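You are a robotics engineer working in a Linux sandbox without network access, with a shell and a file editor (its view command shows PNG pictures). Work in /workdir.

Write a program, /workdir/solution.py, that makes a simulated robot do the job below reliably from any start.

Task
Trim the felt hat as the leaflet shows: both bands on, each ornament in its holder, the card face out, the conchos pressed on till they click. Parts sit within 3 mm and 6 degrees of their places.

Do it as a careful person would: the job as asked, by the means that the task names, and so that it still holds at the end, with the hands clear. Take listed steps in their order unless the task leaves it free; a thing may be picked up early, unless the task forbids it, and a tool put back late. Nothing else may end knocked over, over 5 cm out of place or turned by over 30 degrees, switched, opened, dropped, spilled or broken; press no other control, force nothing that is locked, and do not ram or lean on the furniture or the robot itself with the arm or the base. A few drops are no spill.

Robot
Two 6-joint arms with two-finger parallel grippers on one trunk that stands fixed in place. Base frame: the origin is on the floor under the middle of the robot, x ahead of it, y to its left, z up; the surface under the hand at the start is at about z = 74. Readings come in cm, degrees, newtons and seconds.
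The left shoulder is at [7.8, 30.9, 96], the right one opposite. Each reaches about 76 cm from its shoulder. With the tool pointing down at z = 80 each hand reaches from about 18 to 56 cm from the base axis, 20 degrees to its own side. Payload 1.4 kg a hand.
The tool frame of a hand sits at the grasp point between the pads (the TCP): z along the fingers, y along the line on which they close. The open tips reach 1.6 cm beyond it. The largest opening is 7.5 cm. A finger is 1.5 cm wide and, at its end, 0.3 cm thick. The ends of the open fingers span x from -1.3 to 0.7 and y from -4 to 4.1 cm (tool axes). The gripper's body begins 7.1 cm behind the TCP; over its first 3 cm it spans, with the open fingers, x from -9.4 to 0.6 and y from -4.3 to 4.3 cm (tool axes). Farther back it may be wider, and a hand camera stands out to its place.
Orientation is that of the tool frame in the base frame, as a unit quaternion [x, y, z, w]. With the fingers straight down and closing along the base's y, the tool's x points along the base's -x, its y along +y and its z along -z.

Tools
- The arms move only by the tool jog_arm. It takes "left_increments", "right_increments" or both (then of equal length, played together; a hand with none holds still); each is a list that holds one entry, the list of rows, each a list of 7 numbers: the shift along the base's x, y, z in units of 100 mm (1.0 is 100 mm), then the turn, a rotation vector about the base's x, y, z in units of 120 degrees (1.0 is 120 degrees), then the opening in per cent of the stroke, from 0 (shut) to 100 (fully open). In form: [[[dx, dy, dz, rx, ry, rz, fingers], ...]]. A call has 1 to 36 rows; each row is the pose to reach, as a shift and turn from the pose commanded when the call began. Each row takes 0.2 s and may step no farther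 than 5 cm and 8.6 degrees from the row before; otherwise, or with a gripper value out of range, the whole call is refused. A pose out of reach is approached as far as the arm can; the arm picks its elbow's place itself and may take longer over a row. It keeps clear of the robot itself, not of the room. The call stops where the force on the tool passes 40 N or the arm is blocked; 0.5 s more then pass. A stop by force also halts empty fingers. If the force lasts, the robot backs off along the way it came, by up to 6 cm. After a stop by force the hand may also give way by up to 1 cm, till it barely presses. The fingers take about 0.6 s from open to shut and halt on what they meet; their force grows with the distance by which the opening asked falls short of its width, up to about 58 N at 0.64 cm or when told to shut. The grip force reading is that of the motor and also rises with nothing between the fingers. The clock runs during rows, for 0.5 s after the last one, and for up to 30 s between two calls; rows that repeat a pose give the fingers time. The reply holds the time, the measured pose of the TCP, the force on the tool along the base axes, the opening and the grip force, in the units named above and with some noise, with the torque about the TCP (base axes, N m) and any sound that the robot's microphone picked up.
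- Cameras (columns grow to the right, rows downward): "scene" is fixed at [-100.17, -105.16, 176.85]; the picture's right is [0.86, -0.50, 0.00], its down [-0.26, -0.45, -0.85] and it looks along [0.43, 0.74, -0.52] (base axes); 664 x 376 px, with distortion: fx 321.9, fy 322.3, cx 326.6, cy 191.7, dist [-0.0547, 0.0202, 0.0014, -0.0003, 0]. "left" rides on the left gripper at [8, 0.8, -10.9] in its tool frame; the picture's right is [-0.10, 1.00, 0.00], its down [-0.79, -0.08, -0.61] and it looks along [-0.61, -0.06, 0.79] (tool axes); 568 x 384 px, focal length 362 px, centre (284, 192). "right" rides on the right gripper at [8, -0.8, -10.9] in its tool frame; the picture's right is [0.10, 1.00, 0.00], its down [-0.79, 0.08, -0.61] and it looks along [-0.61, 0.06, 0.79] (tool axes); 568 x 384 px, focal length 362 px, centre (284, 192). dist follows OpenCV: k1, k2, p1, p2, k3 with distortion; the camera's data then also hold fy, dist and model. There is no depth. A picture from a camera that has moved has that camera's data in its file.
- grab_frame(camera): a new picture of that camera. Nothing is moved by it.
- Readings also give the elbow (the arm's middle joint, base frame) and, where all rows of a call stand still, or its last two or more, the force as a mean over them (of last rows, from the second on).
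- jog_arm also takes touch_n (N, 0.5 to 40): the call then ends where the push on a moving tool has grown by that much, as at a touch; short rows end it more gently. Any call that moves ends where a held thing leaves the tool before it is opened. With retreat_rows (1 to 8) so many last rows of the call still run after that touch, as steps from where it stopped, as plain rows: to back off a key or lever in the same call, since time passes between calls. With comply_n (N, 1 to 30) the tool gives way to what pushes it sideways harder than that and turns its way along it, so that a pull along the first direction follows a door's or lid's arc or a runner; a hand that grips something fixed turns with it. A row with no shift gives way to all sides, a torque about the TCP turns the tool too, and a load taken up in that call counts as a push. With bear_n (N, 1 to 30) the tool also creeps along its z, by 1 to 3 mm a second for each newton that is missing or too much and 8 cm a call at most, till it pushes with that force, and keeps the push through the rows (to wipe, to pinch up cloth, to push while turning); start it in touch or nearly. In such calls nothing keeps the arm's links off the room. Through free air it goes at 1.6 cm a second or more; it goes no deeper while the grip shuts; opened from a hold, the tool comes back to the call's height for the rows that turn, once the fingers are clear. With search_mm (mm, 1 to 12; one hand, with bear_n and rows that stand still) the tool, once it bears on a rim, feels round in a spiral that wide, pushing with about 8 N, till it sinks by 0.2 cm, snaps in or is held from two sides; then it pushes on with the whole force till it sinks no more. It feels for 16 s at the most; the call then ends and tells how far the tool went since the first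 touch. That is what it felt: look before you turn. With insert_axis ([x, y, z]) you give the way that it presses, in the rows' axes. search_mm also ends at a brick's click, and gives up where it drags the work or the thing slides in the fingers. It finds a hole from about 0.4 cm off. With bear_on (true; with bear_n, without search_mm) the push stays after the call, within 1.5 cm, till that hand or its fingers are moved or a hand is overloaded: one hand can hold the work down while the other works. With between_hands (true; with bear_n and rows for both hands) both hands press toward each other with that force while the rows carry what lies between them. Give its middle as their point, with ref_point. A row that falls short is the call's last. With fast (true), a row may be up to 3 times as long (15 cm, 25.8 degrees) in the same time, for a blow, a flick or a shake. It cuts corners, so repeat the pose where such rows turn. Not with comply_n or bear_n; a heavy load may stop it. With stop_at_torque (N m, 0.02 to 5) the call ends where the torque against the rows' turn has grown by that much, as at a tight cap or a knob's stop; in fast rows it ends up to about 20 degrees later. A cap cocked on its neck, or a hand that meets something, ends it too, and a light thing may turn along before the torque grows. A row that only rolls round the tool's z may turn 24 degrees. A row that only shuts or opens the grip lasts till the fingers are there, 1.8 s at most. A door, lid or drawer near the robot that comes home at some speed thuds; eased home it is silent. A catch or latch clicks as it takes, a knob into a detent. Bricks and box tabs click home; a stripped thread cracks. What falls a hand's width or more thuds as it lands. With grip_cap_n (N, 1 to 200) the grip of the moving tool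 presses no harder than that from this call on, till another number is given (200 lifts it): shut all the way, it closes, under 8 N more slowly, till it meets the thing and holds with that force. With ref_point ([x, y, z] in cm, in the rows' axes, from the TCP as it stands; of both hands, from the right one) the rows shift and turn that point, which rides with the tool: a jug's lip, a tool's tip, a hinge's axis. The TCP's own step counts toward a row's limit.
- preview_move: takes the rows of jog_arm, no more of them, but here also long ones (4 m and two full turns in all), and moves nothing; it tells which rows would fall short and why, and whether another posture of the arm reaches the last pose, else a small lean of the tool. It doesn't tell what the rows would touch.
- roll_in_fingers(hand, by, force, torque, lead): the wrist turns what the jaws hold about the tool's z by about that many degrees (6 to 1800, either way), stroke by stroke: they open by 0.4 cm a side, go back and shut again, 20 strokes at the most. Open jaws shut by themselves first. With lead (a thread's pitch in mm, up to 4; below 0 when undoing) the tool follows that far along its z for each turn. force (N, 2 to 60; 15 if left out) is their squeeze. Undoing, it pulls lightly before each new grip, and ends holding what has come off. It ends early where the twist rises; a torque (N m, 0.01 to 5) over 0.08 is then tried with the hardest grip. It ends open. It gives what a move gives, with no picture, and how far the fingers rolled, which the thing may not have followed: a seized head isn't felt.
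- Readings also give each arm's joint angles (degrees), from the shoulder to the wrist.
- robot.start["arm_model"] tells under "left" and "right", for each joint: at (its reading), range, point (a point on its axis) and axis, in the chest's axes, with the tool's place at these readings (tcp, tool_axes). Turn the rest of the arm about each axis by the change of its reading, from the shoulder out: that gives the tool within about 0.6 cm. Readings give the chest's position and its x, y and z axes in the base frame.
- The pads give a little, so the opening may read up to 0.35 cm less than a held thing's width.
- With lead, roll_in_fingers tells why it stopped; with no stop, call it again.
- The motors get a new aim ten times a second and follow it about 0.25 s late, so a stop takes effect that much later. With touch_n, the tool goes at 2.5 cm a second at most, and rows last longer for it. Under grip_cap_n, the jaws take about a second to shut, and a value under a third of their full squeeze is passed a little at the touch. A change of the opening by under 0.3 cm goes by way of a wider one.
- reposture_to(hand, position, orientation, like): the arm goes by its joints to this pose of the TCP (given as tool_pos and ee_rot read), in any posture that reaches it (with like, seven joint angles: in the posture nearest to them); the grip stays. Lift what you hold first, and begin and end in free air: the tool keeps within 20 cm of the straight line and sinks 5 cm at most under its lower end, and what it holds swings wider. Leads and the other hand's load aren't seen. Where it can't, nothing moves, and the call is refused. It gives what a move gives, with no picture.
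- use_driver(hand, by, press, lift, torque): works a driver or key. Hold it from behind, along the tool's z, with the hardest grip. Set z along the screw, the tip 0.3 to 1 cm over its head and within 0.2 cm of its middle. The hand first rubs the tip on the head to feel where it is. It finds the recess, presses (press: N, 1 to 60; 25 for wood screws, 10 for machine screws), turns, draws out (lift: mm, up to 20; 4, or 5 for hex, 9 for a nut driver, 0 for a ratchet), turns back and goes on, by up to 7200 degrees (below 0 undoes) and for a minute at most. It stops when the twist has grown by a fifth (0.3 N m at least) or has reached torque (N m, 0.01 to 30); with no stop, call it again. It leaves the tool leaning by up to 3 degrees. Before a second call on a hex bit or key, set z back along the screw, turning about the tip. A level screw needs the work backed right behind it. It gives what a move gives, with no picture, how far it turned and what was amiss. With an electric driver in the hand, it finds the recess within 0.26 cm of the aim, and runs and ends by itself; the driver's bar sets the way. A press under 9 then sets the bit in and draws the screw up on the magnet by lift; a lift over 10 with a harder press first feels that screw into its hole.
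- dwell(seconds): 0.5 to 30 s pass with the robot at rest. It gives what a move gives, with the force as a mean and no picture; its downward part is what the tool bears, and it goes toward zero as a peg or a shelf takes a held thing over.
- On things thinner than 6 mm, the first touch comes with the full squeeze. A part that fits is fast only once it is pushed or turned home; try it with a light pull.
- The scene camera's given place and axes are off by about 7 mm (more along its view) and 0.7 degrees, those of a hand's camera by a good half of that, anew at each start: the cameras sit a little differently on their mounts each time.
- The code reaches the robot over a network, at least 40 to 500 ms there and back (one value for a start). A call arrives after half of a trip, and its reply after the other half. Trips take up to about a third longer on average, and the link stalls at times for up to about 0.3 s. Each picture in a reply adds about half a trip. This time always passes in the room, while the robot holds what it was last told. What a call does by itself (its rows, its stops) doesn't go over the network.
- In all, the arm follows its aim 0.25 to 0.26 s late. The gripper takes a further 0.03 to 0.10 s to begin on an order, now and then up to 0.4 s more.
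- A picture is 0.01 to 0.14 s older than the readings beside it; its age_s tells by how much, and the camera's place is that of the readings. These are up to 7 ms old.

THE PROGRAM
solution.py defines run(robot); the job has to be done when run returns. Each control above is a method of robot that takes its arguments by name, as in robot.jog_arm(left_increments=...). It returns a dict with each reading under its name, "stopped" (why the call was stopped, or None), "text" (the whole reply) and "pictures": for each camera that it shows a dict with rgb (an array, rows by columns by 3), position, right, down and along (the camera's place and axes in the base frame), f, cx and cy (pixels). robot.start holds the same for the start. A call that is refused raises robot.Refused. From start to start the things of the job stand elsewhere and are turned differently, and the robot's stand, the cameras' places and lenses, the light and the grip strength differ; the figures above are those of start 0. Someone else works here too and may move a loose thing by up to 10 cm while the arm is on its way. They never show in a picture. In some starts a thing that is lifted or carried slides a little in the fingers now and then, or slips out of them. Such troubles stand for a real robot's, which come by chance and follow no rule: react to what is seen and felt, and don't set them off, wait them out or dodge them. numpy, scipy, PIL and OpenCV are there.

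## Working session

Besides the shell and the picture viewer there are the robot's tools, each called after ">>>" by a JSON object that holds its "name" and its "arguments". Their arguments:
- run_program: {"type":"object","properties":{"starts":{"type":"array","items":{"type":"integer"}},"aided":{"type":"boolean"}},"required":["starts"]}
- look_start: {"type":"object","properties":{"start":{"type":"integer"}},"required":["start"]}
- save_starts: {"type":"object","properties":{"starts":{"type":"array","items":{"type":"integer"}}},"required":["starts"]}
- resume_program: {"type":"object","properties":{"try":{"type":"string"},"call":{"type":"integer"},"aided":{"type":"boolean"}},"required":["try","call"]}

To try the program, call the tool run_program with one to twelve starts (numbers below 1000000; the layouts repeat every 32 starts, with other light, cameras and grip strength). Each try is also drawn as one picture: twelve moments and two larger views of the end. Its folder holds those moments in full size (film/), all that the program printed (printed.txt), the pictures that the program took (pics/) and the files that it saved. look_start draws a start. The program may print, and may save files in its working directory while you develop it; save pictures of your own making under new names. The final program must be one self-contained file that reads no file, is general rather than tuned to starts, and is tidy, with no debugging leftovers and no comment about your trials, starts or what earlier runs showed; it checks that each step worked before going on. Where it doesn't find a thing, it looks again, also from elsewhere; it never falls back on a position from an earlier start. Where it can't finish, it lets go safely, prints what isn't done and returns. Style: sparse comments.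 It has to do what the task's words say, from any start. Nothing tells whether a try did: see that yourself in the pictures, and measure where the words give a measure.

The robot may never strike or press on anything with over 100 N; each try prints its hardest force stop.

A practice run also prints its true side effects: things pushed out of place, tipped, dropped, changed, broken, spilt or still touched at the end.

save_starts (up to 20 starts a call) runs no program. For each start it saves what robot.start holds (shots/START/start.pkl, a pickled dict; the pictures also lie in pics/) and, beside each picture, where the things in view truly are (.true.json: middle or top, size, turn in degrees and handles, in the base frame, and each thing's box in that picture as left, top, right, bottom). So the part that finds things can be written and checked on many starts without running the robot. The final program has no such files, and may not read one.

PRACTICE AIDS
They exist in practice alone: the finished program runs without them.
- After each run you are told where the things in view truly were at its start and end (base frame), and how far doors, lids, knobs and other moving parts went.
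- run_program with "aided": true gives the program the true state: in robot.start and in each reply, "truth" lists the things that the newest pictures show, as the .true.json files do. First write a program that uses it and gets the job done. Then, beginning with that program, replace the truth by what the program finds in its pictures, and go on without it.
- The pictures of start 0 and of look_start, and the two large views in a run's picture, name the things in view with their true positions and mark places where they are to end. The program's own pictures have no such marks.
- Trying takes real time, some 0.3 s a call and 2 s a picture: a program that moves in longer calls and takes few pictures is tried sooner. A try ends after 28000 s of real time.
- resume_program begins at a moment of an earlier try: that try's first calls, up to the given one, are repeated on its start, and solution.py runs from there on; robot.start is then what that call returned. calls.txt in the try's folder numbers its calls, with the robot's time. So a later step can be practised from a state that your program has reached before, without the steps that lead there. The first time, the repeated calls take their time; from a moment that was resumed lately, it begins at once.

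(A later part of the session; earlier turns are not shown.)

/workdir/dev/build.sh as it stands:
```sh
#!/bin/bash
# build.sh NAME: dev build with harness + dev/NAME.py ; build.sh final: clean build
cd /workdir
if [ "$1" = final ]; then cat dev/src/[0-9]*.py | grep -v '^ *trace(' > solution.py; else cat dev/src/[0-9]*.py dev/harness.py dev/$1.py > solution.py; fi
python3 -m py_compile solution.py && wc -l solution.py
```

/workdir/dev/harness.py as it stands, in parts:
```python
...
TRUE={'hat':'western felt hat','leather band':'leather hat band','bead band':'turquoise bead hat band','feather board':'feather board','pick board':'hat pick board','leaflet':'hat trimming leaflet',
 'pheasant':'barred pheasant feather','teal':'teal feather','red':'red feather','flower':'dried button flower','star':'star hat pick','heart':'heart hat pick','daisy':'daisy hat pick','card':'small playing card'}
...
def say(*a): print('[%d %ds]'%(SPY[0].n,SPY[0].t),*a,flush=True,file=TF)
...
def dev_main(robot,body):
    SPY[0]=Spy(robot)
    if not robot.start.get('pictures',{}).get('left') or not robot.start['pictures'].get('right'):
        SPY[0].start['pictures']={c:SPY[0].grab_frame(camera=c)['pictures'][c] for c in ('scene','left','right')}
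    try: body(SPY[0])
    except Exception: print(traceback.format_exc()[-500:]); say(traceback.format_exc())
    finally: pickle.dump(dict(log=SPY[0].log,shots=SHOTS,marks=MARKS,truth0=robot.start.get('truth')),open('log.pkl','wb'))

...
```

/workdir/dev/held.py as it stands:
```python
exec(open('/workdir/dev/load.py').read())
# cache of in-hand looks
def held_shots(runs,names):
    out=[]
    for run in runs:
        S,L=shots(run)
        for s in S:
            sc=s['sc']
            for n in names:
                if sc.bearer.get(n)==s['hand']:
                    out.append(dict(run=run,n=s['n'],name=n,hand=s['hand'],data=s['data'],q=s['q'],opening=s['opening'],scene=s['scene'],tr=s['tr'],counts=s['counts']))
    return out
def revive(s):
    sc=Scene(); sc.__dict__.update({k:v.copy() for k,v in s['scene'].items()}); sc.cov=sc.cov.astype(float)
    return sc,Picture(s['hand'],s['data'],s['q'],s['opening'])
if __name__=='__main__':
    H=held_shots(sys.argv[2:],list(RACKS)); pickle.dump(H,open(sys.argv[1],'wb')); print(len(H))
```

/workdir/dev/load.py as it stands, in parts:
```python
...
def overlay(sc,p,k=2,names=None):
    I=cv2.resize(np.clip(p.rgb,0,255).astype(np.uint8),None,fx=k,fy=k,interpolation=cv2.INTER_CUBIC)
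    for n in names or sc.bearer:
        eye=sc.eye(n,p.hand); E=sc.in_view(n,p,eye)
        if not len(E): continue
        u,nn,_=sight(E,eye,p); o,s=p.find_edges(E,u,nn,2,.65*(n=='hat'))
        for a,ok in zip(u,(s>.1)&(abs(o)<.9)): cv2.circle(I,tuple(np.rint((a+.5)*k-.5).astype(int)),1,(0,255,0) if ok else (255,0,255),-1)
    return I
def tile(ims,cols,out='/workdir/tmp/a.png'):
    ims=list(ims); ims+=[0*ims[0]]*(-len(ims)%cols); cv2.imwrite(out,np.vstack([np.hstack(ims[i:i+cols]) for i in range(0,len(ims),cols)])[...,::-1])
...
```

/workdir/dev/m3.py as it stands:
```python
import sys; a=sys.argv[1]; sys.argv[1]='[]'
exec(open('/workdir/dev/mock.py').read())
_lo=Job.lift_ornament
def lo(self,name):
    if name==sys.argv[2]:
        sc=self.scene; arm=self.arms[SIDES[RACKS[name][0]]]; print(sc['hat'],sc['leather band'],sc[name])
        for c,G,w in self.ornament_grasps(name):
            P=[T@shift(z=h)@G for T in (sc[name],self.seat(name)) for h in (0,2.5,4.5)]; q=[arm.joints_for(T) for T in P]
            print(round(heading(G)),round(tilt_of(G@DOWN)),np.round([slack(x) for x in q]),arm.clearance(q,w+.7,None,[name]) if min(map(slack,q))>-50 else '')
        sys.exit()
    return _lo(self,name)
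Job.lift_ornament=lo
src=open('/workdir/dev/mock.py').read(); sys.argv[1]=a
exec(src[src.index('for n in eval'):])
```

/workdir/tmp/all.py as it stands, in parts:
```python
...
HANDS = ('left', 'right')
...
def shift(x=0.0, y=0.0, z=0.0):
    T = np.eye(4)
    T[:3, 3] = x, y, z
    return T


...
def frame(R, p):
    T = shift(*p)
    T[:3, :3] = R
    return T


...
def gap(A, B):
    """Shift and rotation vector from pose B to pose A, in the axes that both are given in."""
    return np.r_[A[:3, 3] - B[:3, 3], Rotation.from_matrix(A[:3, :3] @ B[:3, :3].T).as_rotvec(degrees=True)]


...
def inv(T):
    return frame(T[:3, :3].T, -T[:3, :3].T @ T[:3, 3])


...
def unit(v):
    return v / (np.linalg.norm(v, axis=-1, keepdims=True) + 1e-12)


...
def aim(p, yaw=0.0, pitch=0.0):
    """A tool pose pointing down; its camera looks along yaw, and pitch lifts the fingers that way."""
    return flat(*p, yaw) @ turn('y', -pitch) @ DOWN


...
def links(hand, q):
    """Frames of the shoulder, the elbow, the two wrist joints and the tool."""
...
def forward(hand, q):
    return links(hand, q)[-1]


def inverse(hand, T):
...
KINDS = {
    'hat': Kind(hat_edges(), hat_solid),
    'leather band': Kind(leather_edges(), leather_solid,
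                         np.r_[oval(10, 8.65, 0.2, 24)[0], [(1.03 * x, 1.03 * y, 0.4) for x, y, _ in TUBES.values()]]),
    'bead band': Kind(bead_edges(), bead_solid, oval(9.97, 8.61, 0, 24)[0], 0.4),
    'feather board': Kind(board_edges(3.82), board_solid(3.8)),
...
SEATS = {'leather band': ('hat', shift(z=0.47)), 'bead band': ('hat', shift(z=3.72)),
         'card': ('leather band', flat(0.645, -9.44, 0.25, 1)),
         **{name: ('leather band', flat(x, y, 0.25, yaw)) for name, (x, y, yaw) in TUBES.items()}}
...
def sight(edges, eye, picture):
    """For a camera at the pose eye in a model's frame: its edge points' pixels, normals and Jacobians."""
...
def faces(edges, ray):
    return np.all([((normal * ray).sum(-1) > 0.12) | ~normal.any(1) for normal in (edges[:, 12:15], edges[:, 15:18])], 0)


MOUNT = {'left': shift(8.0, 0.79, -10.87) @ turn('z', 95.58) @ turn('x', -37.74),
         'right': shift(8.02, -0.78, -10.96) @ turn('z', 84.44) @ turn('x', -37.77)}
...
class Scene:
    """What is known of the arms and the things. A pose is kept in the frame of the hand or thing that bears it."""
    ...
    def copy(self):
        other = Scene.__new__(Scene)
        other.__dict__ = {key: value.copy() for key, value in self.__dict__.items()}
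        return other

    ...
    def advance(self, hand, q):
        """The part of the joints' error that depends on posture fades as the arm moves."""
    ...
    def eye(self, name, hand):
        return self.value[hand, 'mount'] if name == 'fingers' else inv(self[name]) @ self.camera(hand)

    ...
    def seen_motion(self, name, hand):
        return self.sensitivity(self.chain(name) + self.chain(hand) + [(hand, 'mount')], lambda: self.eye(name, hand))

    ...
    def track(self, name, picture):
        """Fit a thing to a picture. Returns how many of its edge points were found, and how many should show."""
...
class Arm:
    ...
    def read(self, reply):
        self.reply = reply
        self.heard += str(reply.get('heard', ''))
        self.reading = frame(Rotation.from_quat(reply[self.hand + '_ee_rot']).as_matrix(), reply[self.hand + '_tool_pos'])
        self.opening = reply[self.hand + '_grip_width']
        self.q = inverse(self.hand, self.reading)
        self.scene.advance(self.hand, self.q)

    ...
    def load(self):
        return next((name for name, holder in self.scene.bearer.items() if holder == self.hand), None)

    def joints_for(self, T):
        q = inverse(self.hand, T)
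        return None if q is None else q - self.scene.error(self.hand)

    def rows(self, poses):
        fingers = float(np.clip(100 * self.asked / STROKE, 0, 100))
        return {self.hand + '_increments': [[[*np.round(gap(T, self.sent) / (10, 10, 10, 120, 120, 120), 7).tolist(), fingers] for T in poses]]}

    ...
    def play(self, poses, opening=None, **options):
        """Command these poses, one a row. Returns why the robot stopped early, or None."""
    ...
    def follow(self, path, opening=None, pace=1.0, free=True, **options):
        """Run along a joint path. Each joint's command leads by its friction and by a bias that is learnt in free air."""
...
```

```bash
cd /workdir && export OMP_NUM_THREADS=1; cat > tmp/v4.py <<'E'
exec(open('/workdir/dev/held.py').read().split("if __name__")[0])
H=pickle.load(open('/workdir/tmp/held25.pkl','rb')); ims=[]
for s in H:
    if (s['run'],s['n']) in (('025_start3',120),('025_start3',126)):
        sc,p=revive(s); g=lambda I:(255*(I/255.)**.55).astype(np.uint8)
        ims.append(g(overlay(sc,p,2))[:,160:960])
        ims.append(g(cv2.resize(s['data']['rgb'],None,fx=2,fy=2,interpolation=cv2.INTER_CUBIC))[:,160:960])
        print(gap(sc.value['leather band'],SEATS['leather band'][1]), gap(inv(sc.value['card']),aim((0,0,5.2),0,10)))
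tile(ims,2)
E
python3 tmp/v4.py; grep -n -B12 "rack card" runs/025_start3/trace.txt | cut -c1-220; timeout 100 python3 dev/m3.py "[3]" card | head -40
```

```text
[-0.    0.03 -0.   -0.    0.03  3.45] [  0.11  -0.04   0.13 -31.3   -0.1  177.  ]
[-0.    0.03 -0.   -0.    0.03  3.54] [  0.13  -0.06   0.13 -31.07  -0.27 176.98]
26-[73 226s] take bead band pick bo 27/27 bead ba 24/52 | ((27.50 -47.30 76.00) -81.00 0 (75.60 76.40))
27-[77 230s] take bead band pick bo 11/11 bead ba 15/31 | ((27.50 -47.30 76.00) -81.00 0 (75.60 76.40))
28-[80 235s] grip bead band 0.71 [ 0.    0.05  0.08 -0.52  0.27 -0.18] | ((28.40 -47.20 76.00) -85.00 0 (75.60 76.40))
29-[82 237s] lift bead band pick bo 29/29 bead ba 12/22 [-0.12  0.01  0.1  -0.46  0.49  3.51] | ((28.40 -47.20 79.90) -85.00 0 (79.50 80.40))
30-[84 247s] look bead band leather 0/16 bead ba 18/22 hat 23/32 | ((35.80 -14.70 87.00) -90.00 1 (86.30 87.60))
31-[86 249s] look bead band leather 6/10 bead ba 18/22 hat 24/33 | ((36.20 -14.30 86.40) -90.00 0 (85.90 86.90))
32-[88 252s] look bead band leather 8/11 bead ba 17/22 hat 23/35 | ((36.10 -14.30 83.60) -90.00 0 (83.10 84.00))
33-[90 255s] look bead band leather 17/25 bead ba 16/22 hat 27/36 | ((36.40 -14.50 81.20) -90.00 1 (80.70 81.80))
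34-[91 257s] release bead band 5.80 [   0.3     0.07    2.24    1.04   -0.86 -179.88] | ((36.30 -14.70 80.20) -90.00 0 (79.80 80.60))
35-[98 267s] check bead band feather 55/57 leather 97/126 bead ba 58/71 hat 40/46 [   0.11    0.02   -0.      0.21   -0.65 -178.24] | ((36.10 -14.20 77.70) -88.00 0 (77.30 78.10))
36-[101 270s] check bead band leather 94/105 bead ba 41/46 hat 89/113 [   0.12    0.03   -0.      0.18   -0.58 -178.2 ] | ((36.10 -14.20 77.70) -88.00 0 (77.30 78.10))
37-[101 270s] DONE bead band | ((36.10 -14.20 77.70) -88.00 0 (77.30 78.10))
38:[104 276s] rack card leather 18/22 pick bo 42/49 card 37/40 hat 48/62 | [22.5   4.49  3.3 ] 5.00 2 74.80
3 3 conchos
[[  0.    1.    0.   36.2]
 [ -1.    0.    0.  -14.2]
 [  0.    0.    1.   74. ]
 [  0.    0.    0.    1. ]] [[  0.     1.     0.    36.2 ]
 [ -1.     0.     0.   -14.2 ]
 [  0.     0.     1.    74.47]
 [  0.     0.     0.     1.  ]] [[  0.16   0.99   0.    42.27]
 [ -0.99   0.16   0.   -36.16]
 [  0.     0.     1.    74.8 ]
 [  0.     0.     0.     1.  ]]
180 20 [32. 28. 24. 14. 14. 14.] [0.3  1.27 3.13 0.05 1.05 1.28]
180 15 [36. 31. 28. 11. 11. 11.] [0.41 1.62 3.45 0.05 1.05 1.28]
180 10 [39. 34. 31.  8.  8.  8.] [0.66 1.97 3.59 0.04 1.04 1.29]
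180 5 [42. 37. 33.  5.  5.  5.] [0.82 2.33 3.75 0.03 1.04 1.29]
180 0 [44. 40. 36.  2.  2.  2.] [1.03 2.69 3.87 0.02 1.03 1.28]
180 5 [47. 42. 38. -2. -2. -2.] [1.32 2.9  3.89 0.   1.03 1.27]
180 10 [49. 44. 40. -5. -5. -5.] [ 1.51  3.05  3.91 -0.02  1.02  1.27]
180 15 [47. 46. 42. -8. -8. -8.] [ 1.49  3.21  3.95 -0.04  1.01  1.27]
180 20 [ 45.  45.  44. -12. -12. -12.] [ 1.48  3.35  3.98 -0.07  1.    1.27]
180 25 [ 43.  43.  43. -15. -15. -15.] [ 0.62  2.45  3.92 -0.07  1.    1.28]
180 30 [ 42.  42.  42. -19. -19. -19.] [-0.37  1.21  2.97 -0.05  0.97  1.27]
180 35 [ 40.  40.  40. -22. -22. -22.] [-1.47  0.01  1.71 -0.02  0.92  1.27]
180 40 [ 37.  37.  37. -26. -26. -26.] [-2.26 -1.03  0.47 -0.01  0.86  1.27]
0 20 [25. 25. 25. 39. 34. 30.] [ 1.54  3.67  3.88 -0.07  1.    1.26]
0 15 [23. 23. 23. 43. 38. 34.] [ 1.54  3.76  3.95 -0.04  1.01  1.27]
0 10 [20. 20. 20. 47. 42. 37.] [ 1.55  3.85  4.02 -0.02  1.02  1.28]
0 5 [18. 18. 18. 46. 45. 41.] [1.57 3.95 4.1  0.   1.03 1.28]
0 0 [16. 16. 16. 43. 45. 44.] [1.58 4.01 4.19 0.02 1.04 1.28]
0 5 [14. 14. 14. 40. 42. 44.] [1.54 4.03 4.28 0.03 1.04 1.29]
0 10 [11. 11. 11. 37. 39. 41.] [1.51 3.95 4.38 0.04 1.05 1.29]
0 15 [ 9.  9.  9. 34. 36. 39.] [1.49 3.88 4.47 0.05 1.06 1.28]
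0 20 [ 6.  6.  6. 31. 34. 36.] [1.48 3.82 4.5  0.05 1.05 1.27]
0 25 [ 3.  3.  3. 29. 31. 34.] [1.48 3.74 4.54 0.08 1.05 1.27]
0 30 [-0. -0. -0. 26. 29. 31.] [0.76 3.52 4.49 0.12 1.04 1.27]
0 35 [-4. -4. -4. 24. 27. 29.] [-0.21  2.14  4.42  0.18  1.04  1.27]
0 40 [-8. -8. -8. 22. 25. 27.] [-0.89  1.1   4.35  0.23  0.99  1.27]
```

View /workdir/tmp/a.png

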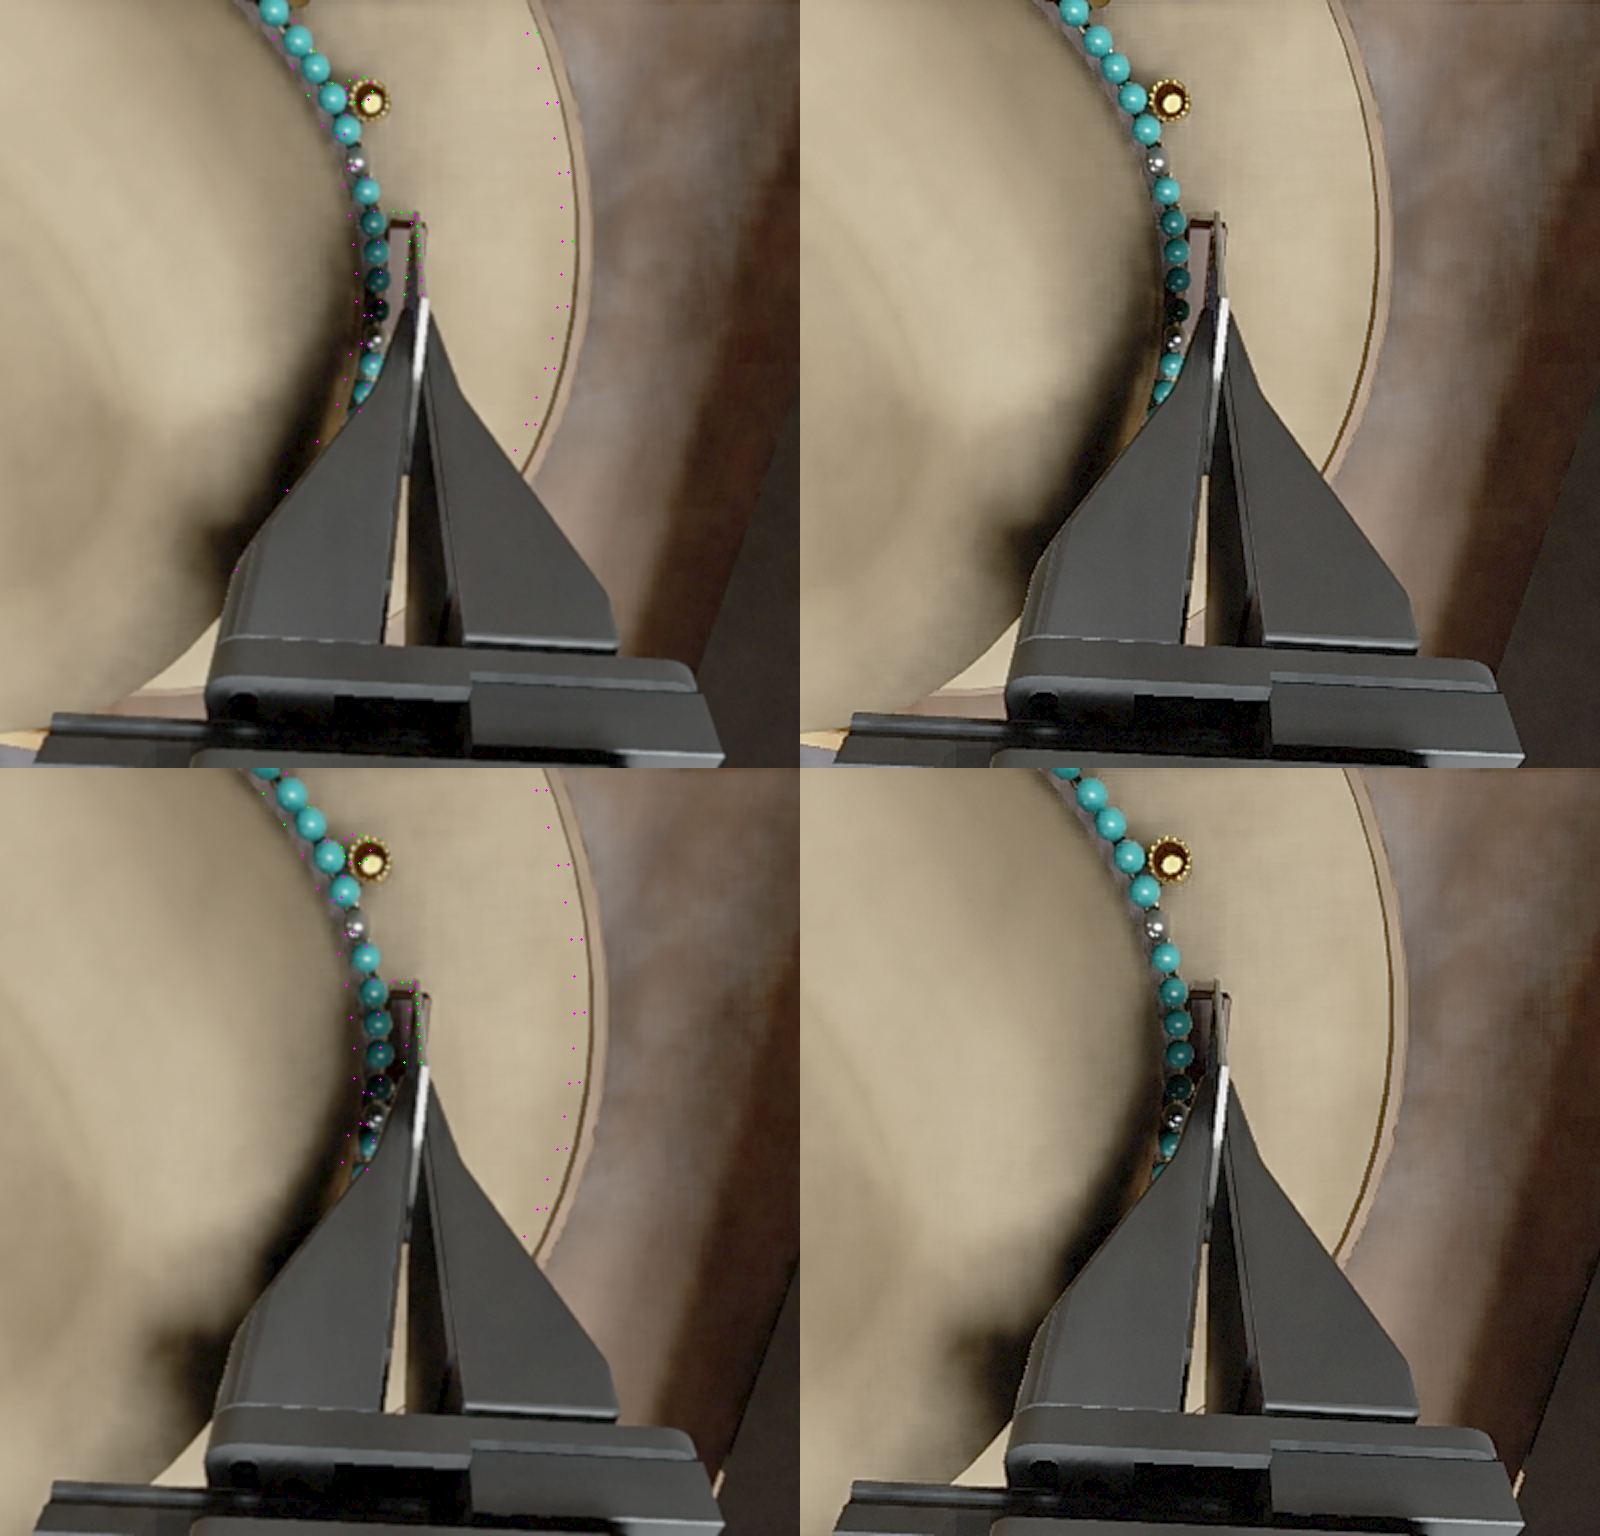

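```bash
cd /workdir && export OMP_NUM_THREADS=1; cat > tmp/v5.py <<'E'
exec(open('/workdir/dev/held.py').read().split("if __name__")[0])
H=pickle.load(open('/workdir/tmp/held25.pkl','rb')); ims=[]
A={s['n']:s for s in H if s['run']=='025_start3'}
sc,_=revive(A[118]); post,p=revive(A[120])
sc.advance('right',p.q)
g=lambda I:(255*(I/255.)**.55).astype(np.uint8)
ims.append(g(overlay(sc,p,2))[:600,360:960])
for order in (['hat','bead band','leather band'],['bead band','leather band','hat'],['leather band','bead band','hat']):
    t=sc.copy()
    for n in order:
        A_=t.seen_motion(n,'right'); S=A_@t.cov@A_.T
        print(n,t.track(n,p),np.sqrt(np.diag(S)),gap(inv(t['leather band'])@t['right'],inv(sc['leather band'])@sc['right']))
    ims.append(g(overlay(t,p,2))[:600,360:960]); print()
print(A[120]['counts'], p.focal,p.centre)
tile(ims,2)
E
python3 tmp/v5.py
```

```text
hat (0, 21) [0.2  0.19 0.14 0.37 0.36 0.33] [ 0.  0. -0.  0. -0.  0.]
bead band (14, 30) [0.19 0.18 0.14 0.38 0.37 0.45] [ 0.08  0.2   0.07  0.47 -0.24  0.08]
leather band (0, 14) [0.08 0.07 0.1  0.24 0.25 0.3 ] [ 0.08  0.19  0.07  0.45 -0.23  0.08]

bead band (0, 30) [0.19 0.18 0.14 0.38 0.37 0.45] [ 0.  0. -0.  0. -0.  0.]
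leather band (11, 15) [0.2  0.19 0.14 0.38 0.37 0.34] [-0.07 -0.07 -0.03 -0.17  0.17 -0.05]
hat (0, 21) [0.06 0.06 0.1  0.22 0.19 0.32] [-0.07 -0.07 -0.03 -0.16  0.17 -0.05]

leather band (9, 15) [0.2  0.19 0.14 0.38 0.37 0.34] [-0.06 -0.08 -0.02 -0.19  0.16  0.01]
bead band (0, 30) [0.07 0.07 0.1  0.24 0.22 0.43] [-0.06 -0.08 -0.02 -0.18  0.15  0.01]
hat (0, 21) [0.07 0.07 0.1  0.23 0.21 0.3 ] [-0.06 -0.08 -0.02 -0.18  0.15  0.01]

{'feather board': (0, 0), 'red': (0, 0), 'pheasant': (0, 0), 'flower': (0, 0), 'teal': (0, 0), 'leather band': (9, 16), 'pick board': (0, 0), 'card': (8, 16), 'heart': (0, 0), 'daisy': (0, 0), 'star': (0, 0), 'bead band': (0, 30), 'hat': (0, 21), 'leaflet': (0, 0)} 361.8 [283.5 191.5]
```

View /workdir/tmp/a.png

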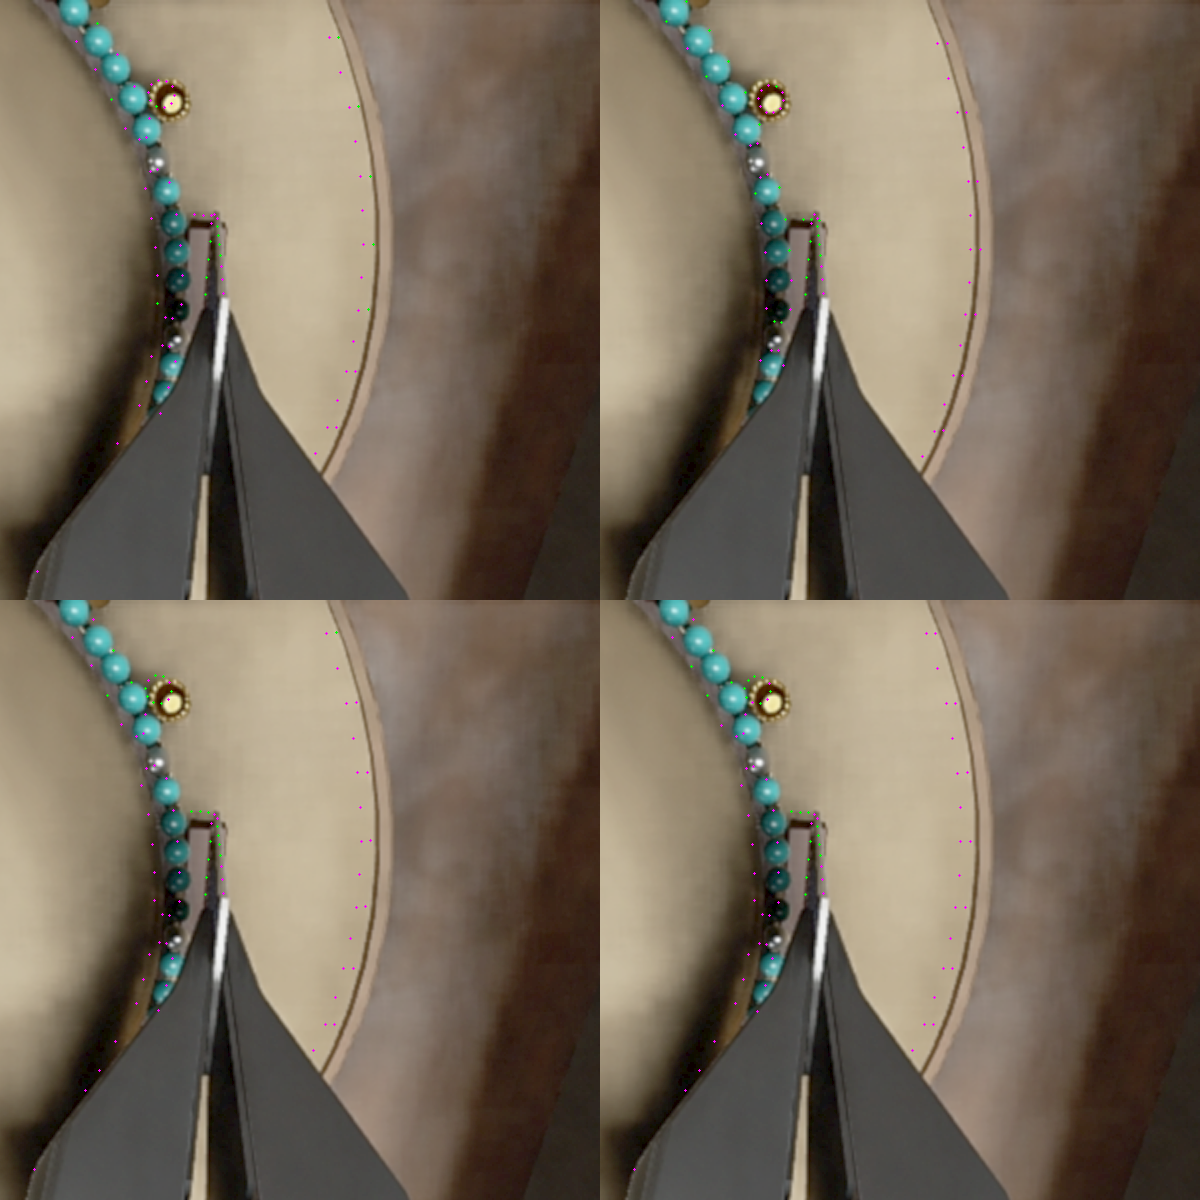

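```bash
cd /workdir && export OMP_NUM_THREADS=1; cat > tmp/v5.py <<'E'
exec(open('/workdir/dev/held.py').read().split("if __name__")[0])
H=pickle.load(open('/workdir/tmp/held25.pkl','rb')); ims=[]
A={s['n']:s for s in H if s['run']=='025_start3'}
sc,_=revive(A[118]); post,p=revive(A[120])
sc.advance('right',p.q)
g=lambda I:(255*(I/255.)**.55).astype(np.uint8)
t=sc.copy(); t.track('hat',p); t.track('bead band',p)
k=4
I=g(cv2.resize(A[120]['data']['rgb'],None,fx=k,fy=k,interpolation=cv2.INTER_CUBIC))
for n,col in (('hat',(255,0,0)),('leather band',(0,255,0)),('bead band',(0,0,255))):
    E=KINDS[n].edges; u,_,_=sight(E,t.eye(n,'right'),p); ok=faces(E,unit(t.eye(n,'right')[:3,3]-E[:,:3]))
    for a in u[ok]: cv2.circle(I,tuple(np.rint((a+.5)*k-.5).astype(int)),2,col,-1)
print(t.eye('hat','right'), t['hat'],t['leather band'],A[120]['tr'][TRUE['hat']],A[120]['tr'][TRUE['leather band']])
tile([I[:900,700:1700]],1)
E
python3 tmp/v5.py
```

```text
[[ 0.16 -0.94 -0.31  5.72]
 [-0.99 -0.15 -0.07 -8.31]
 [ 0.02  0.32 -0.95 23.79]
 [ 0.    0.    0.    1.  ]] [[ -0.03   1.     0.    35.61]
 [ -1.    -0.03  -0.   -14.85]
 [ -0.    -0.     1.    73.99]
 [  0.     0.     0.     1.  ]] [[  0.03   1.     0.    35.65]
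 [ -1.     0.03  -0.   -14.85]
 [ -0.    -0.     1.    74.46]
 [  0.     0.     0.     1.  ]] {'name': 'western felt hat', 'centre': [36.1, -14.0, 79.6], 'size': [32.2, 29.4, 11.2], 'yaw': -90.0, 'tilt': 0, 'foot_top_z': [74.0, 85.2]} {'name': 'leather hat band', 'centre': [35.6, -14.1, 75.9], 'size': [22.1, 18.6, 2.8], 'yaw': -86.0, 'tilt': 0, 'foot_top_z': [74.5, 77.3]}
```

View /workdir/tmp/a.png

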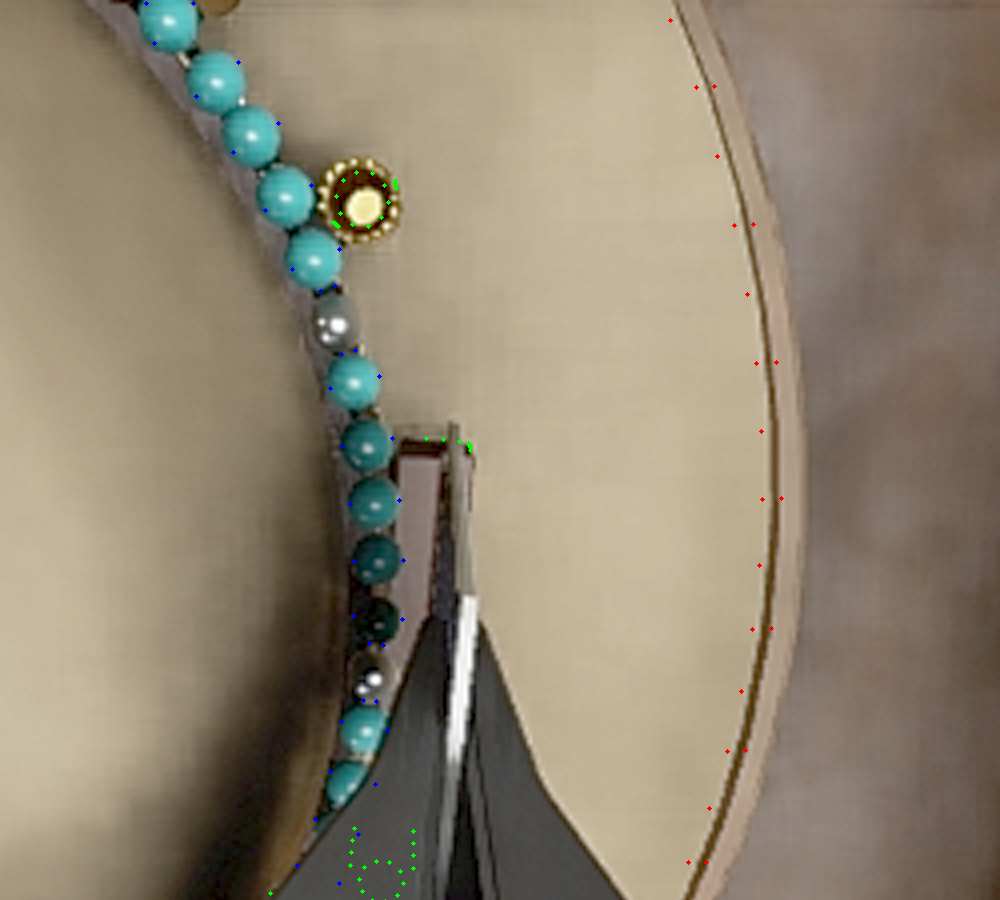

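```bash
cd /workdir && grep -h "plan " runs/025_start{7,8,30}/trace.txt | cut -c1-80 | grep -v band; cat > dev/e30.py <<'E'
def body(robot):
    sc=Scene(); A={h:Arm(robot,sc,h) for h in HANDS}; a=A['right']
    def lag(tag): say(tag,'lag',inverse('right',a.sent)-a.q,'t',a.reply['time'],a.reply['stopped'],[l[:200] for l in a.reply['text'].splitlines() if not l.startswith(('left_','right_','chest','time','truth'))])
    a.follow([a.joints_for(aim((28,-36,99),10))]); lag('moved')
    for k in range(3):
        T=shift(0.5*k,0,0.5*k)@a.reading
        j=a.reply['right_joint angles']
        r=robot.reposture_to(hand='right',position=T[:3,3].tolist(),orientation=Rotation.from_matrix(T[:3,:3]).as_quat().tolist(),like=j)
        a.read(r); a.sent=T; lag('reposture'); say(gap(a.reading,T))
        for d in (3,-3):
            a.play([forward('right',a.q+d*np.array([1,1,1,1,1,1])*f) for f in (.5,1,1,1)]); lag('jog %d'%d)
    a.play([aim((24,-20,92)),aim((20,-20,84)),aim((16,-20,84))]); lag('short')
    a.play([aim((28,-25,98))]*3); lag('out')
    for d in (3,-3):
        a.play([forward('right',a.q+d*np.array([1,1,1,1,1,1])*f) for f in (.5,1,1,1)]); lag('jog %d'%d)
    T=a.reading; j=a.reply['right_joint angles']
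    r=robot.reposture_to(hand='right',position=T[:3,3].tolist(),orientation=Rotation.from_matrix(T[:3,:3]).as_quat().tolist(),like=j)
    a.read(r); a.sent=T; lag('reposture')
    for d in (3,-3):
        a.play([forward('right',a.q+d*np.array([1,1,1,1,1,1])*f) for f in (.5,1,1,1)]); lag('jog %d'%d)
    # mast probing
    for q2,q3 in ((0,100),(20,100),(40,80),(60,50),(75,40)):
        out=[]
        for q1 in range(50,100,4):
            q=np.array([q1,q2,q3,min(180-q2-q3,85),0,0]); q0=np.array([30,q2,q3,q[3],0,0])
            txt=robot.preview_move(**a.rows([forward('right',(q0+a.q)/2),forward('right',q0),forward('right',(q0+q)/2),forward('right',q)]))['text']
            if 'every row' not in txt: out=(q1,txt[:160],links('right',q)[1][:3,3],links('right',q)[2][:3,3]); break
        say(q2,q3,out)
def run(robot): dev_main(robot,body)
E
dev/build.sh e30
```

```text
[100 251s] plan card 3.76 -0.00 15.00 | [25.48  6.23  3.3 ] -7.00 2 74.80
[568 670s] plan star 1.20 180.00 10.00 | [41.84  7.82  4.2 ] -2.00 4 74.70
[608 724s] plan heart 0.25 180.00 0.00 | [30.22  8.21  4.  ] -2.00 4 74.70
[644 771s] plan daisy 0.00 180.00 0.00 | [35.97  7.58  4.1 ] -3.00 4 74.70
[685 822s] plan flower 0.00 -120.00 0.00 | [-27.91   5.18   5.8 ] 2.00 1 74.80
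[725 873s] plan red 0.12 180.00 5.00 | [-39.51   4.77   6.9 ] 2.00 1 74.80
[761 927s] plan teal 1.04 -0.00 15.00 | [-22.02   5.59   7.5 ] 2.00 1 74.80
[799 978s] plan pheasant 0.00 -0.00 0.00 | [-33.61   4.98   8.1 ] 2.00 2 74.80
[101 320s] plan card 3.49 -0.00 30.00 | [21.96  3.79  3.3 ] 2.00 2 74.80
[439 809s] plan star 0.64 180.00 10.00 | [39.01  5.37  4.2 ] 3.00 4 74.70
[479 874s] plan heart 0.00 180.00 0.00 | [27.5   4.87  4.  ] 3.00 4 74.70
[517 931s] plan daisy 0.00 180.00 0.00 | [33.3   5.17  4.1 ] 3.00 4 74.70
[558 997s] plan flower 0.25 -120.00 10.00 | [-29.68   6.47   5.8 ] -1.00 2 74.80
[593 1057s] plan red 0.12 180.00 5.00 | [-41.28   6.77   6.9 ] -1.00 2 74.80
[636 1124s] plan teal 2.92 -0.00 10.00 | [-23.98   6.57   7.5 ] -1.00 1 74.80
[669 1176s] plan pheasant 0.15 -0.00 0.00 | [-35.38   6.57   8.1 ] -1.00 2 74.80
[96 267s] plan card 3.09 -0.00 30.00 | [22.81  1.06  3.3 ] -1.00 2 74.80
[417 710s] plan star 0.00 180.00 0.00 | [40.17 -0.95  4.2 ] -3.00 4 74.70
[456 766s] plan heart 0.00 180.00 0.00 | [28.47 -0.82  4.  ] -4.00 4 74.70
[495 821s] plan daisy 0.00 180.00 0.00 | [34.25 -1.33  4.1 ] -4.00 4 74.70
[543 884s] plan daisy 0.00 180.00 0.00 | [12.27 -3.87  0.3 ] 103.00 90 74.50
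[559 912s] plan daisy 0.00 180.00 0.00 | [12.27 -3.87  0.3 ] 103.00 90 74.50
[579 944s] plan daisy 0.00 180.00 0.00 | [12.27 -3.87  0.3 ] 103.00 90 74.50
[595 977s] plan flower 0.25 -120.00 10.00 | [-28.72   8.52   5.8 ] -7.00 1 74.80
[634 1035s] plan red 0.12 180.00 5.00 | [-40.11  10.12   6.9 ] -7.00 2 74.80
[676 1097s] plan red 0.12 180.00 5.00 | [-12.71 -12.89   0.4 ] -30.00 97 73.80
[699 1133s] plan red 0.12 180.00 5.00 | [-12.71 -12.89   0.4 ] -30.00 97 73.80
[722 1169s] plan red 0.12 180.00 5.00 | [-12.71 -12.89   0.4 ] -30.00 97 73.80
[744 1206s] plan teal 1.46 180.00 10.00 | [-22.82   8.2    7.5 ] -7.00 1 74.80
[806 1352s] plan teal 0.73 180.00 10.00 | [-8.86 -5.15  7.4 ] -9.00 4 74.80
[850 1415s] plan pheasant 0.26 180.00 10.00 | [-30.44   8.63   8.1 ] -27.00 3 74
[891 1480s] plan pheasant 0.25 180.00 10.00 | [-19.29  -8.     0.5 ] 81.00 91 74
[913 1518s] plan pheasant 0.25 180.00 10.00 | [-19.29  -8.     0.5 ] 81.00 91 74
[935 1558s] plan pheasant 0.25 180.00 10.00 | [-19.29  -8.     0.5 ] 81.00 91 74
1848 solution.py
```

>>> {"name": "run_program", "arguments": {"starts": [1], "aided": true}}

```text
start 1: the program ran to its end; ended at 33 s after 61 calls; force stops 0; side effects: none; picture: runs/026_start1/film.png
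truly, at the start (base frame, cm): western felt hat middle [48.3, -8.0, 79.6], turned -88.0 degrees; leather hat band middle [39.1, 24.5, 76.2], turned -95.0 degrees; turquoise bead hat band middle [35.9, -41.9, 76.0], turned -85.0 degrees; barred pheasant feather middle [54.7, 26.1, 82.6], turned -95.0 degrees; teal feather middle [53.8, 14.6, 82.0], turned -95.0 degrees; dried button flower middle [54.2, 20.4, 80.3], turned -95.0 degrees; heart hat pick middle [52.0, -37.3, 78.5], turned -85.0 degrees; daisy hat pick middle [52.5, -43.1, 78.6], turned -85.0 degrees; small playing card middle [51.2, -31.7, 77.8], turned -85.0 degrees; silver concho middle [58.6, 21.1, 74.9], turned 80.0 degrees; hat pick board middle [40.3, -41.5, 75.5], turned -85.0 degrees; feather board middle [42.8, 24.5, 75.9], turned -95.0 degrees
truly, at the end (base frame, cm): western felt hat middle [48.3, -8.0, 79.6], turned -88.0 degrees; leather hat band middle [39.1, 24.5, 76.2], turned -95.0 degrees; turquoise bead hat band middle [35.9, -41.9, 76.0], turned -85.0 degrees; teal feather middle [53.8, 14.6, 82.0], turned -95.0 degrees; star hat pick middle [53.0, -48.9, 78.7], turned -85.0 degrees; small playing card middle [51.2, -31.7, 77.8], turned -85.0 degrees; silver concho middle [70.9, 23.3, 74.5], turned -146.0 degrees; hat pick board middle [40.3, -41.5, 75.5], turned -85.0 degrees; feather board middle [42.8, 24.5, 75.9], turned -95.0 degrees
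```

```bash
cd /workdir && cut -c1-330 runs/026_start1/trace.txt | grep -v CALL
```

```text
[1 3s] moved lag [-0.19 -0.9   0.61 -0.6  -0.41  0.68] t 3.1 None ["right joints allow a turn about the tool's z of: [150.0, -100.0]"]
[2 4s] reposture lag [-0.05 -0.02  0.04 -0.06 -0.11 -0.17] t 4.0 None []
[2 4s] [0.01 0.04 0.01 0.11 0.01 0.23]
[3 5s] jog 3 lag [0.19 0.44 0.76 0.53 0.56 0.66] t 5.4 None ["right joints allow a turn about the tool's z of: [150.0, -90.0]"]
[4 7s] jog -3 lag [-0.29 -0.66 -0.88 -0.59 -0.68 -0.34] t 7.0 None ["right joints allow a turn about the tool's z of: [150.0, -100.0]"]
[5 7s] reposture lag [-0.03  0.75 -0.93  0.76 -0.05 -0.2 ] t 7.8 None []
[5 7s] [-0.09  0.03 -0.12 -0.06 -0.58  0.23]
[6 9s] jog 3 lag [0.53 0.75 0.43 0.77 0.5  0.31] t 9.3 None ["right joints allow a turn about the tool's z of: [150.0, -90.0]"]
[7 10s] jog -3 lag [-0.12 -0.55 -0.89 -0.71 -0.79 -0.96] t 10.8 None ["right joints allow a turn about the tool's z of: [150.0, -100.0]"]
[8 11s] reposture lag [ 0.17  0.89 -1.2   1.25 -0.04 -0.29] t 11.7 None []
[8 11s] [-0.02 -0.08 -0.19 -0.15 -0.93  0.11]
[9 13s] jog 3 lag [0.31 0.34 0.89 0.27 0.64 0.65] t 13.1 None ["right joints allow a turn about the tool's z of: [150.0, -90.0]"]
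[10 14s] jog -3 lag [-0.35 -0.46 -0.88 -0.74 -0.59 -0.61] t 14.6 None ["right joints allow a turn about the tool's z of: [150.0, -100.0]"]
[11 16s] short lag [0. 0. 0. 0. 0. 0.] t 16.9 None ["right hand out of reach, approached as far as the arm can: row 8 (row 8: the arm would meet the robot's body; short by 1.3 cm and 0.0 degrees)", "right joints allow a turn about the tool's z of: [0.0, 0.0]"]
[12 18s] out lag [-0.01  0.91 -1.5   1.59  0.21  1.5 ] t 18.9 None ["right joints allow a turn about the tool's z of: [110.0, -140.0]"]
[13 20s] jog 3 lag [0.64 0.75 0.06 1.4  0.18 1.33] t 20.4 None ["right joints allow a turn about the tool's z of: [110.0, -140.0]"]
[14 22s] jog -3 lag [-0.21 -0.28 -1.5   0.16 -0.74  0.54] t 22.0 None ["right joints allow a turn about the tool's z of: [110.0, -140.0]"]
[15 22s] reposture lag [ 0.02  0.08 -0.08  0.02 -0.11 -0.01] t 22.9 None []
[16 24s] jog 3 lag [0.01 0.53 0.87 0.39 0.58 0.68] t 24.3 None ["right joints allow a turn about the tool's z of: [110.0, -140.0]"]
[17 25s] jog -3 lag [-0.22 -0.47 -0.75 -0.82 -0.51 -0.36] t 25.8 None ["right joints allow a turn about the tool's z of: [110.0, -140.0]"]
[29 25s] 0 100 (94, "right hand would fall short: row 4 (row 4: the arm would meet the robot's body; short by 0.8 cm and 2.0 degrees; no clear posture reaches the last pose from her", array([  5.86, -28.  , 122.4 ]), array([  4.1 ,  -2.9 , 124.05]))
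[41 25s] 20 100 (94, "right hand would fall short: row 4 (row 4: the arm would meet the robot's body; short by 0.9 cm and 2.0 degrees; no clear posture reaches the last pose from her", array([  5.23, -19.  , 120.81]), array([  3.54,   5.16, 113.75]))
[47 25s] 40 80 (70, "right hand would fall short: row 4 (row 4: the arm would meet the robot's body; short by 1.7 cm and 2.0 degrees; no clear posture reaches the last pose from her", array([ 12.49, -12.17, 116.22]), array([ 20.77,  10.58, 109.17]))
[54 25s] 60 50 (74, "right hand would fall short: row 4 (row 4: the arm would meet the robot's body; short by 3.4 cm and 4.0 degrees; no clear posture reaches the last pose from her", array([ 12.85,  -6.1 , 109.2 ]), array([ 19.76,  18.  , 106.46]))
[61 25s] 75 40 (74, "right hand would fall short: row 4 (row 4: the arm would meet the robot's body; short by 3.8 cm and 4.0 degrees; no clear posture reaches the last pose from her", array([ 13.58,  -3.56, 102.83]), array([20.4 , 20.22, 97.92]))
```

```bash
cd /workdir && cat > dev/e31.py <<'E'
def body(robot):
    sc=Scene(); A={h:Arm(robot,sc,h) for h in HANDS}; a=A['right']
    q0=a.joints_for(aim((34,-24,97),60)); a.follow([q0]*2)
    for mode in ('jog','rep'):
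        out=[]
        for k in range(24):
            s=(-1)**k; q=q0+s*np.array([1,1.6,-1.6,1.5,1.5,1.5]); T=forward('right',q); t0=a.reply['time']
            if mode=='jog': a.play([T])
            else:
                a.read(robot.reposture_to(hand='right',position=T[:3,3].tolist(),orientation=Rotation.from_matrix(T[:3,:3]).as_quat().tolist(),like=a.reply['right_joint angles'])); a.sent=T
            out.append(np.r_[q-a.q,gap(T,a.reading)[:3],a.reply['time']-t0])
        out=np.array(out)[2:]
        for s in (0,1): say(mode,out[s::2].mean(0),out[s::2].std(0))
def run(robot): dev_main(robot,body)
E
dev/build.sh e31
```

```text
1833 solution.py
```

>>> {"name": "run_program", "arguments": {"starts": [1], "aided": true}}

```text
start 1: the program ran to its end; ended at 46 s after 49 calls; force stops 0; side effects: none; picture: runs/027_start1/film.png
truly, at the start (base frame, cm): western felt hat middle [48.3, -8.0, 79.6], turned -88.0 degrees; leather hat band middle [39.1, 24.5, 76.2], turned -95.0 degrees; turquoise bead hat band middle [35.9, -41.9, 76.0], turned -85.0 degrees; barred pheasant feather middle [54.7, 26.1, 82.6], turned -95.0 degrees; teal feather middle [53.8, 14.6, 82.0], turned -95.0 degrees; dried button flower middle [54.2, 20.4, 80.3], turned -95.0 degrees; heart hat pick middle [52.0, -37.3, 78.5], turned -85.0 degrees; daisy hat pick middle [52.5, -43.1, 78.6], turned -85.0 degrees; small playing card middle [51.2, -31.7, 77.8], turned -85.0 degrees; silver concho middle [58.6, 21.1, 74.9], turned 80.0 degrees; hat pick board middle [40.3, -41.5, 75.5], turned -85.0 degrees; feather board middle [42.8, 24.5, 75.9], turned -95.0 degrees
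truly, at the end (base frame, cm): western felt hat middle [48.3, -8.0, 79.6], turned -88.0 degrees; leather hat band middle [39.1, 24.5, 76.2], turned -95.0 degrees; turquoise bead hat band middle [35.9, -41.9, 76.0], turned -85.0 degrees; teal feather middle [53.8, 14.6, 82.0], turned -95.0 degrees; dried button flower middle [54.2, 20.4, 80.3], turned -95.0 degrees; small playing card middle [51.2, -31.7, 77.8], turned -85.0 degrees; hat pick board middle [40.3, -41.5, 75.5], turned -85.0 degrees; feather board middle [42.8, 24.5, 75.9], turned -95.0 degrees
```

```bash
cd /workdir && cut -c1-330 runs/027_start1/trace.txt | grep -v CALL
```

```text
[25 24s] jog [ 0.21  0.79 -1.09  0.97  0.88  0.97  0.04  0.33  0.06  0.9 ] [0.07 0.11 0.18 0.12 0.12 0.11 0.04 0.04 0.04 0.07]
[25 24s] jog [-0.2  -1.13  0.8  -1.13 -1.04 -0.89  0.15 -0.32  0.2   0.84] [0.11 0.15 0.16 0.13 0.11 0.11 0.05 0.04 0.02 0.05]
[49 46s] rep [ 0.2   0.74 -0.97  0.9   0.91  0.9   0.01  0.33  0.03  0.9 ] [0.04 0.09 0.13 0.09 0.07 0.05 0.03 0.02 0.02 0.04]
[49 46s] rep [-0.29 -1.15  0.77 -1.06 -0.9  -0.82  0.13 -0.33  0.22  0.89] [0.07 0.08 0.08 0.09 0.08 0.07 0.03 0.02 0.02 0.03]
```

```bash
cd /workdir && export OMP_NUM_THREADS=1; cat runs/025_start7/pics/$(ls runs/025_start7/pics | grep json | tail -1); cat > tmp/c.py <<'E'
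exec(open('/workdir/dev/load.py').read())
L=pickle.load(open('runs/025_start7/log.pkl','rb'))
e=[e for e in L['log'] if e['name']=='grab_frame'][5]; print({k:v for k,v in e['r'].items() if k!='truth'})
grabs=[e['n'] for e in L['log'] if e['name']=='grab_frame']
files=sorted(f for f in glob.glob('runs/025_start7/pics/*.json') if not os.path.basename(f).startswith('000_')); files.sort(key=lambda f:int(os.path.basename(f).split('_')[0])); files=dict(zip(grabs,files[-len(grabs):]))
rows={e['n']:len(list(v for k,v in e['kw'].items() if 'incr' in k)[0][0]) for e in L['log'] if e['name']=='jog_arm'}
D={h:[] for h in HANDS}
for s in L['shots']:
    j=json.load(open(files[s['n']])); k=lambda *a: next(j[x] for x in a if x in j)
    try: C=frame(np.c_[k('right'),k('down'),k('along')],k('position'))
    except StopIteration: print(j); break
    D[s['hand']].append(np.r_[gap(inv(forward(s['hand'],s['q']))@C,MOUNT[s['hand']]),rows.get(s['n']-1,0)])
for h in HANDS:
    d=np.array(D[h])
    for sel in (d[:,6]==1,d[:,6]>1): np.set_printoptions(precision=3); print(h,sel.sum(),d[sel].mean(0),d[sel].std(0))
E
python3 tmp/c.py
```

```text
{"position": [17.38, 3.49, 98.87], "right": [0.0951, 0.9949, 0.0338], "down": [0.4974, -0.0769, 0.864], "along": [0.8623, -0.0654, -0.5022], "f": 361.8, "cx": 284.0, "cy": 192.0, "age_s": 0.113}{'stopped': None, 'text': 'taken', 'taken': ''}
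left 16 [ 0.029  0.002 -0.     0.003  0.02  -0.01   1.   ] [0.023 0.043 0.03  0.089 0.092 0.047 0.   ]
left 51 [ 0.038 -0.006 -0.015  0.023  0.033 -0.006 11.765] [0.034 0.036 0.02  0.063 0.059 0.048 9.054]
right 31 [-0.006 -0.023 -0.003  0.013  0.074 -0.025  1.   ] [0.043 0.033 0.026 0.095 0.067 0.063 0.   ]
right 62 [ 0.003 -0.034  0.003  0.005  0.062 -0.048 10.016] [0.04  0.028 0.017 0.072 0.059 0.05  8.687]
```

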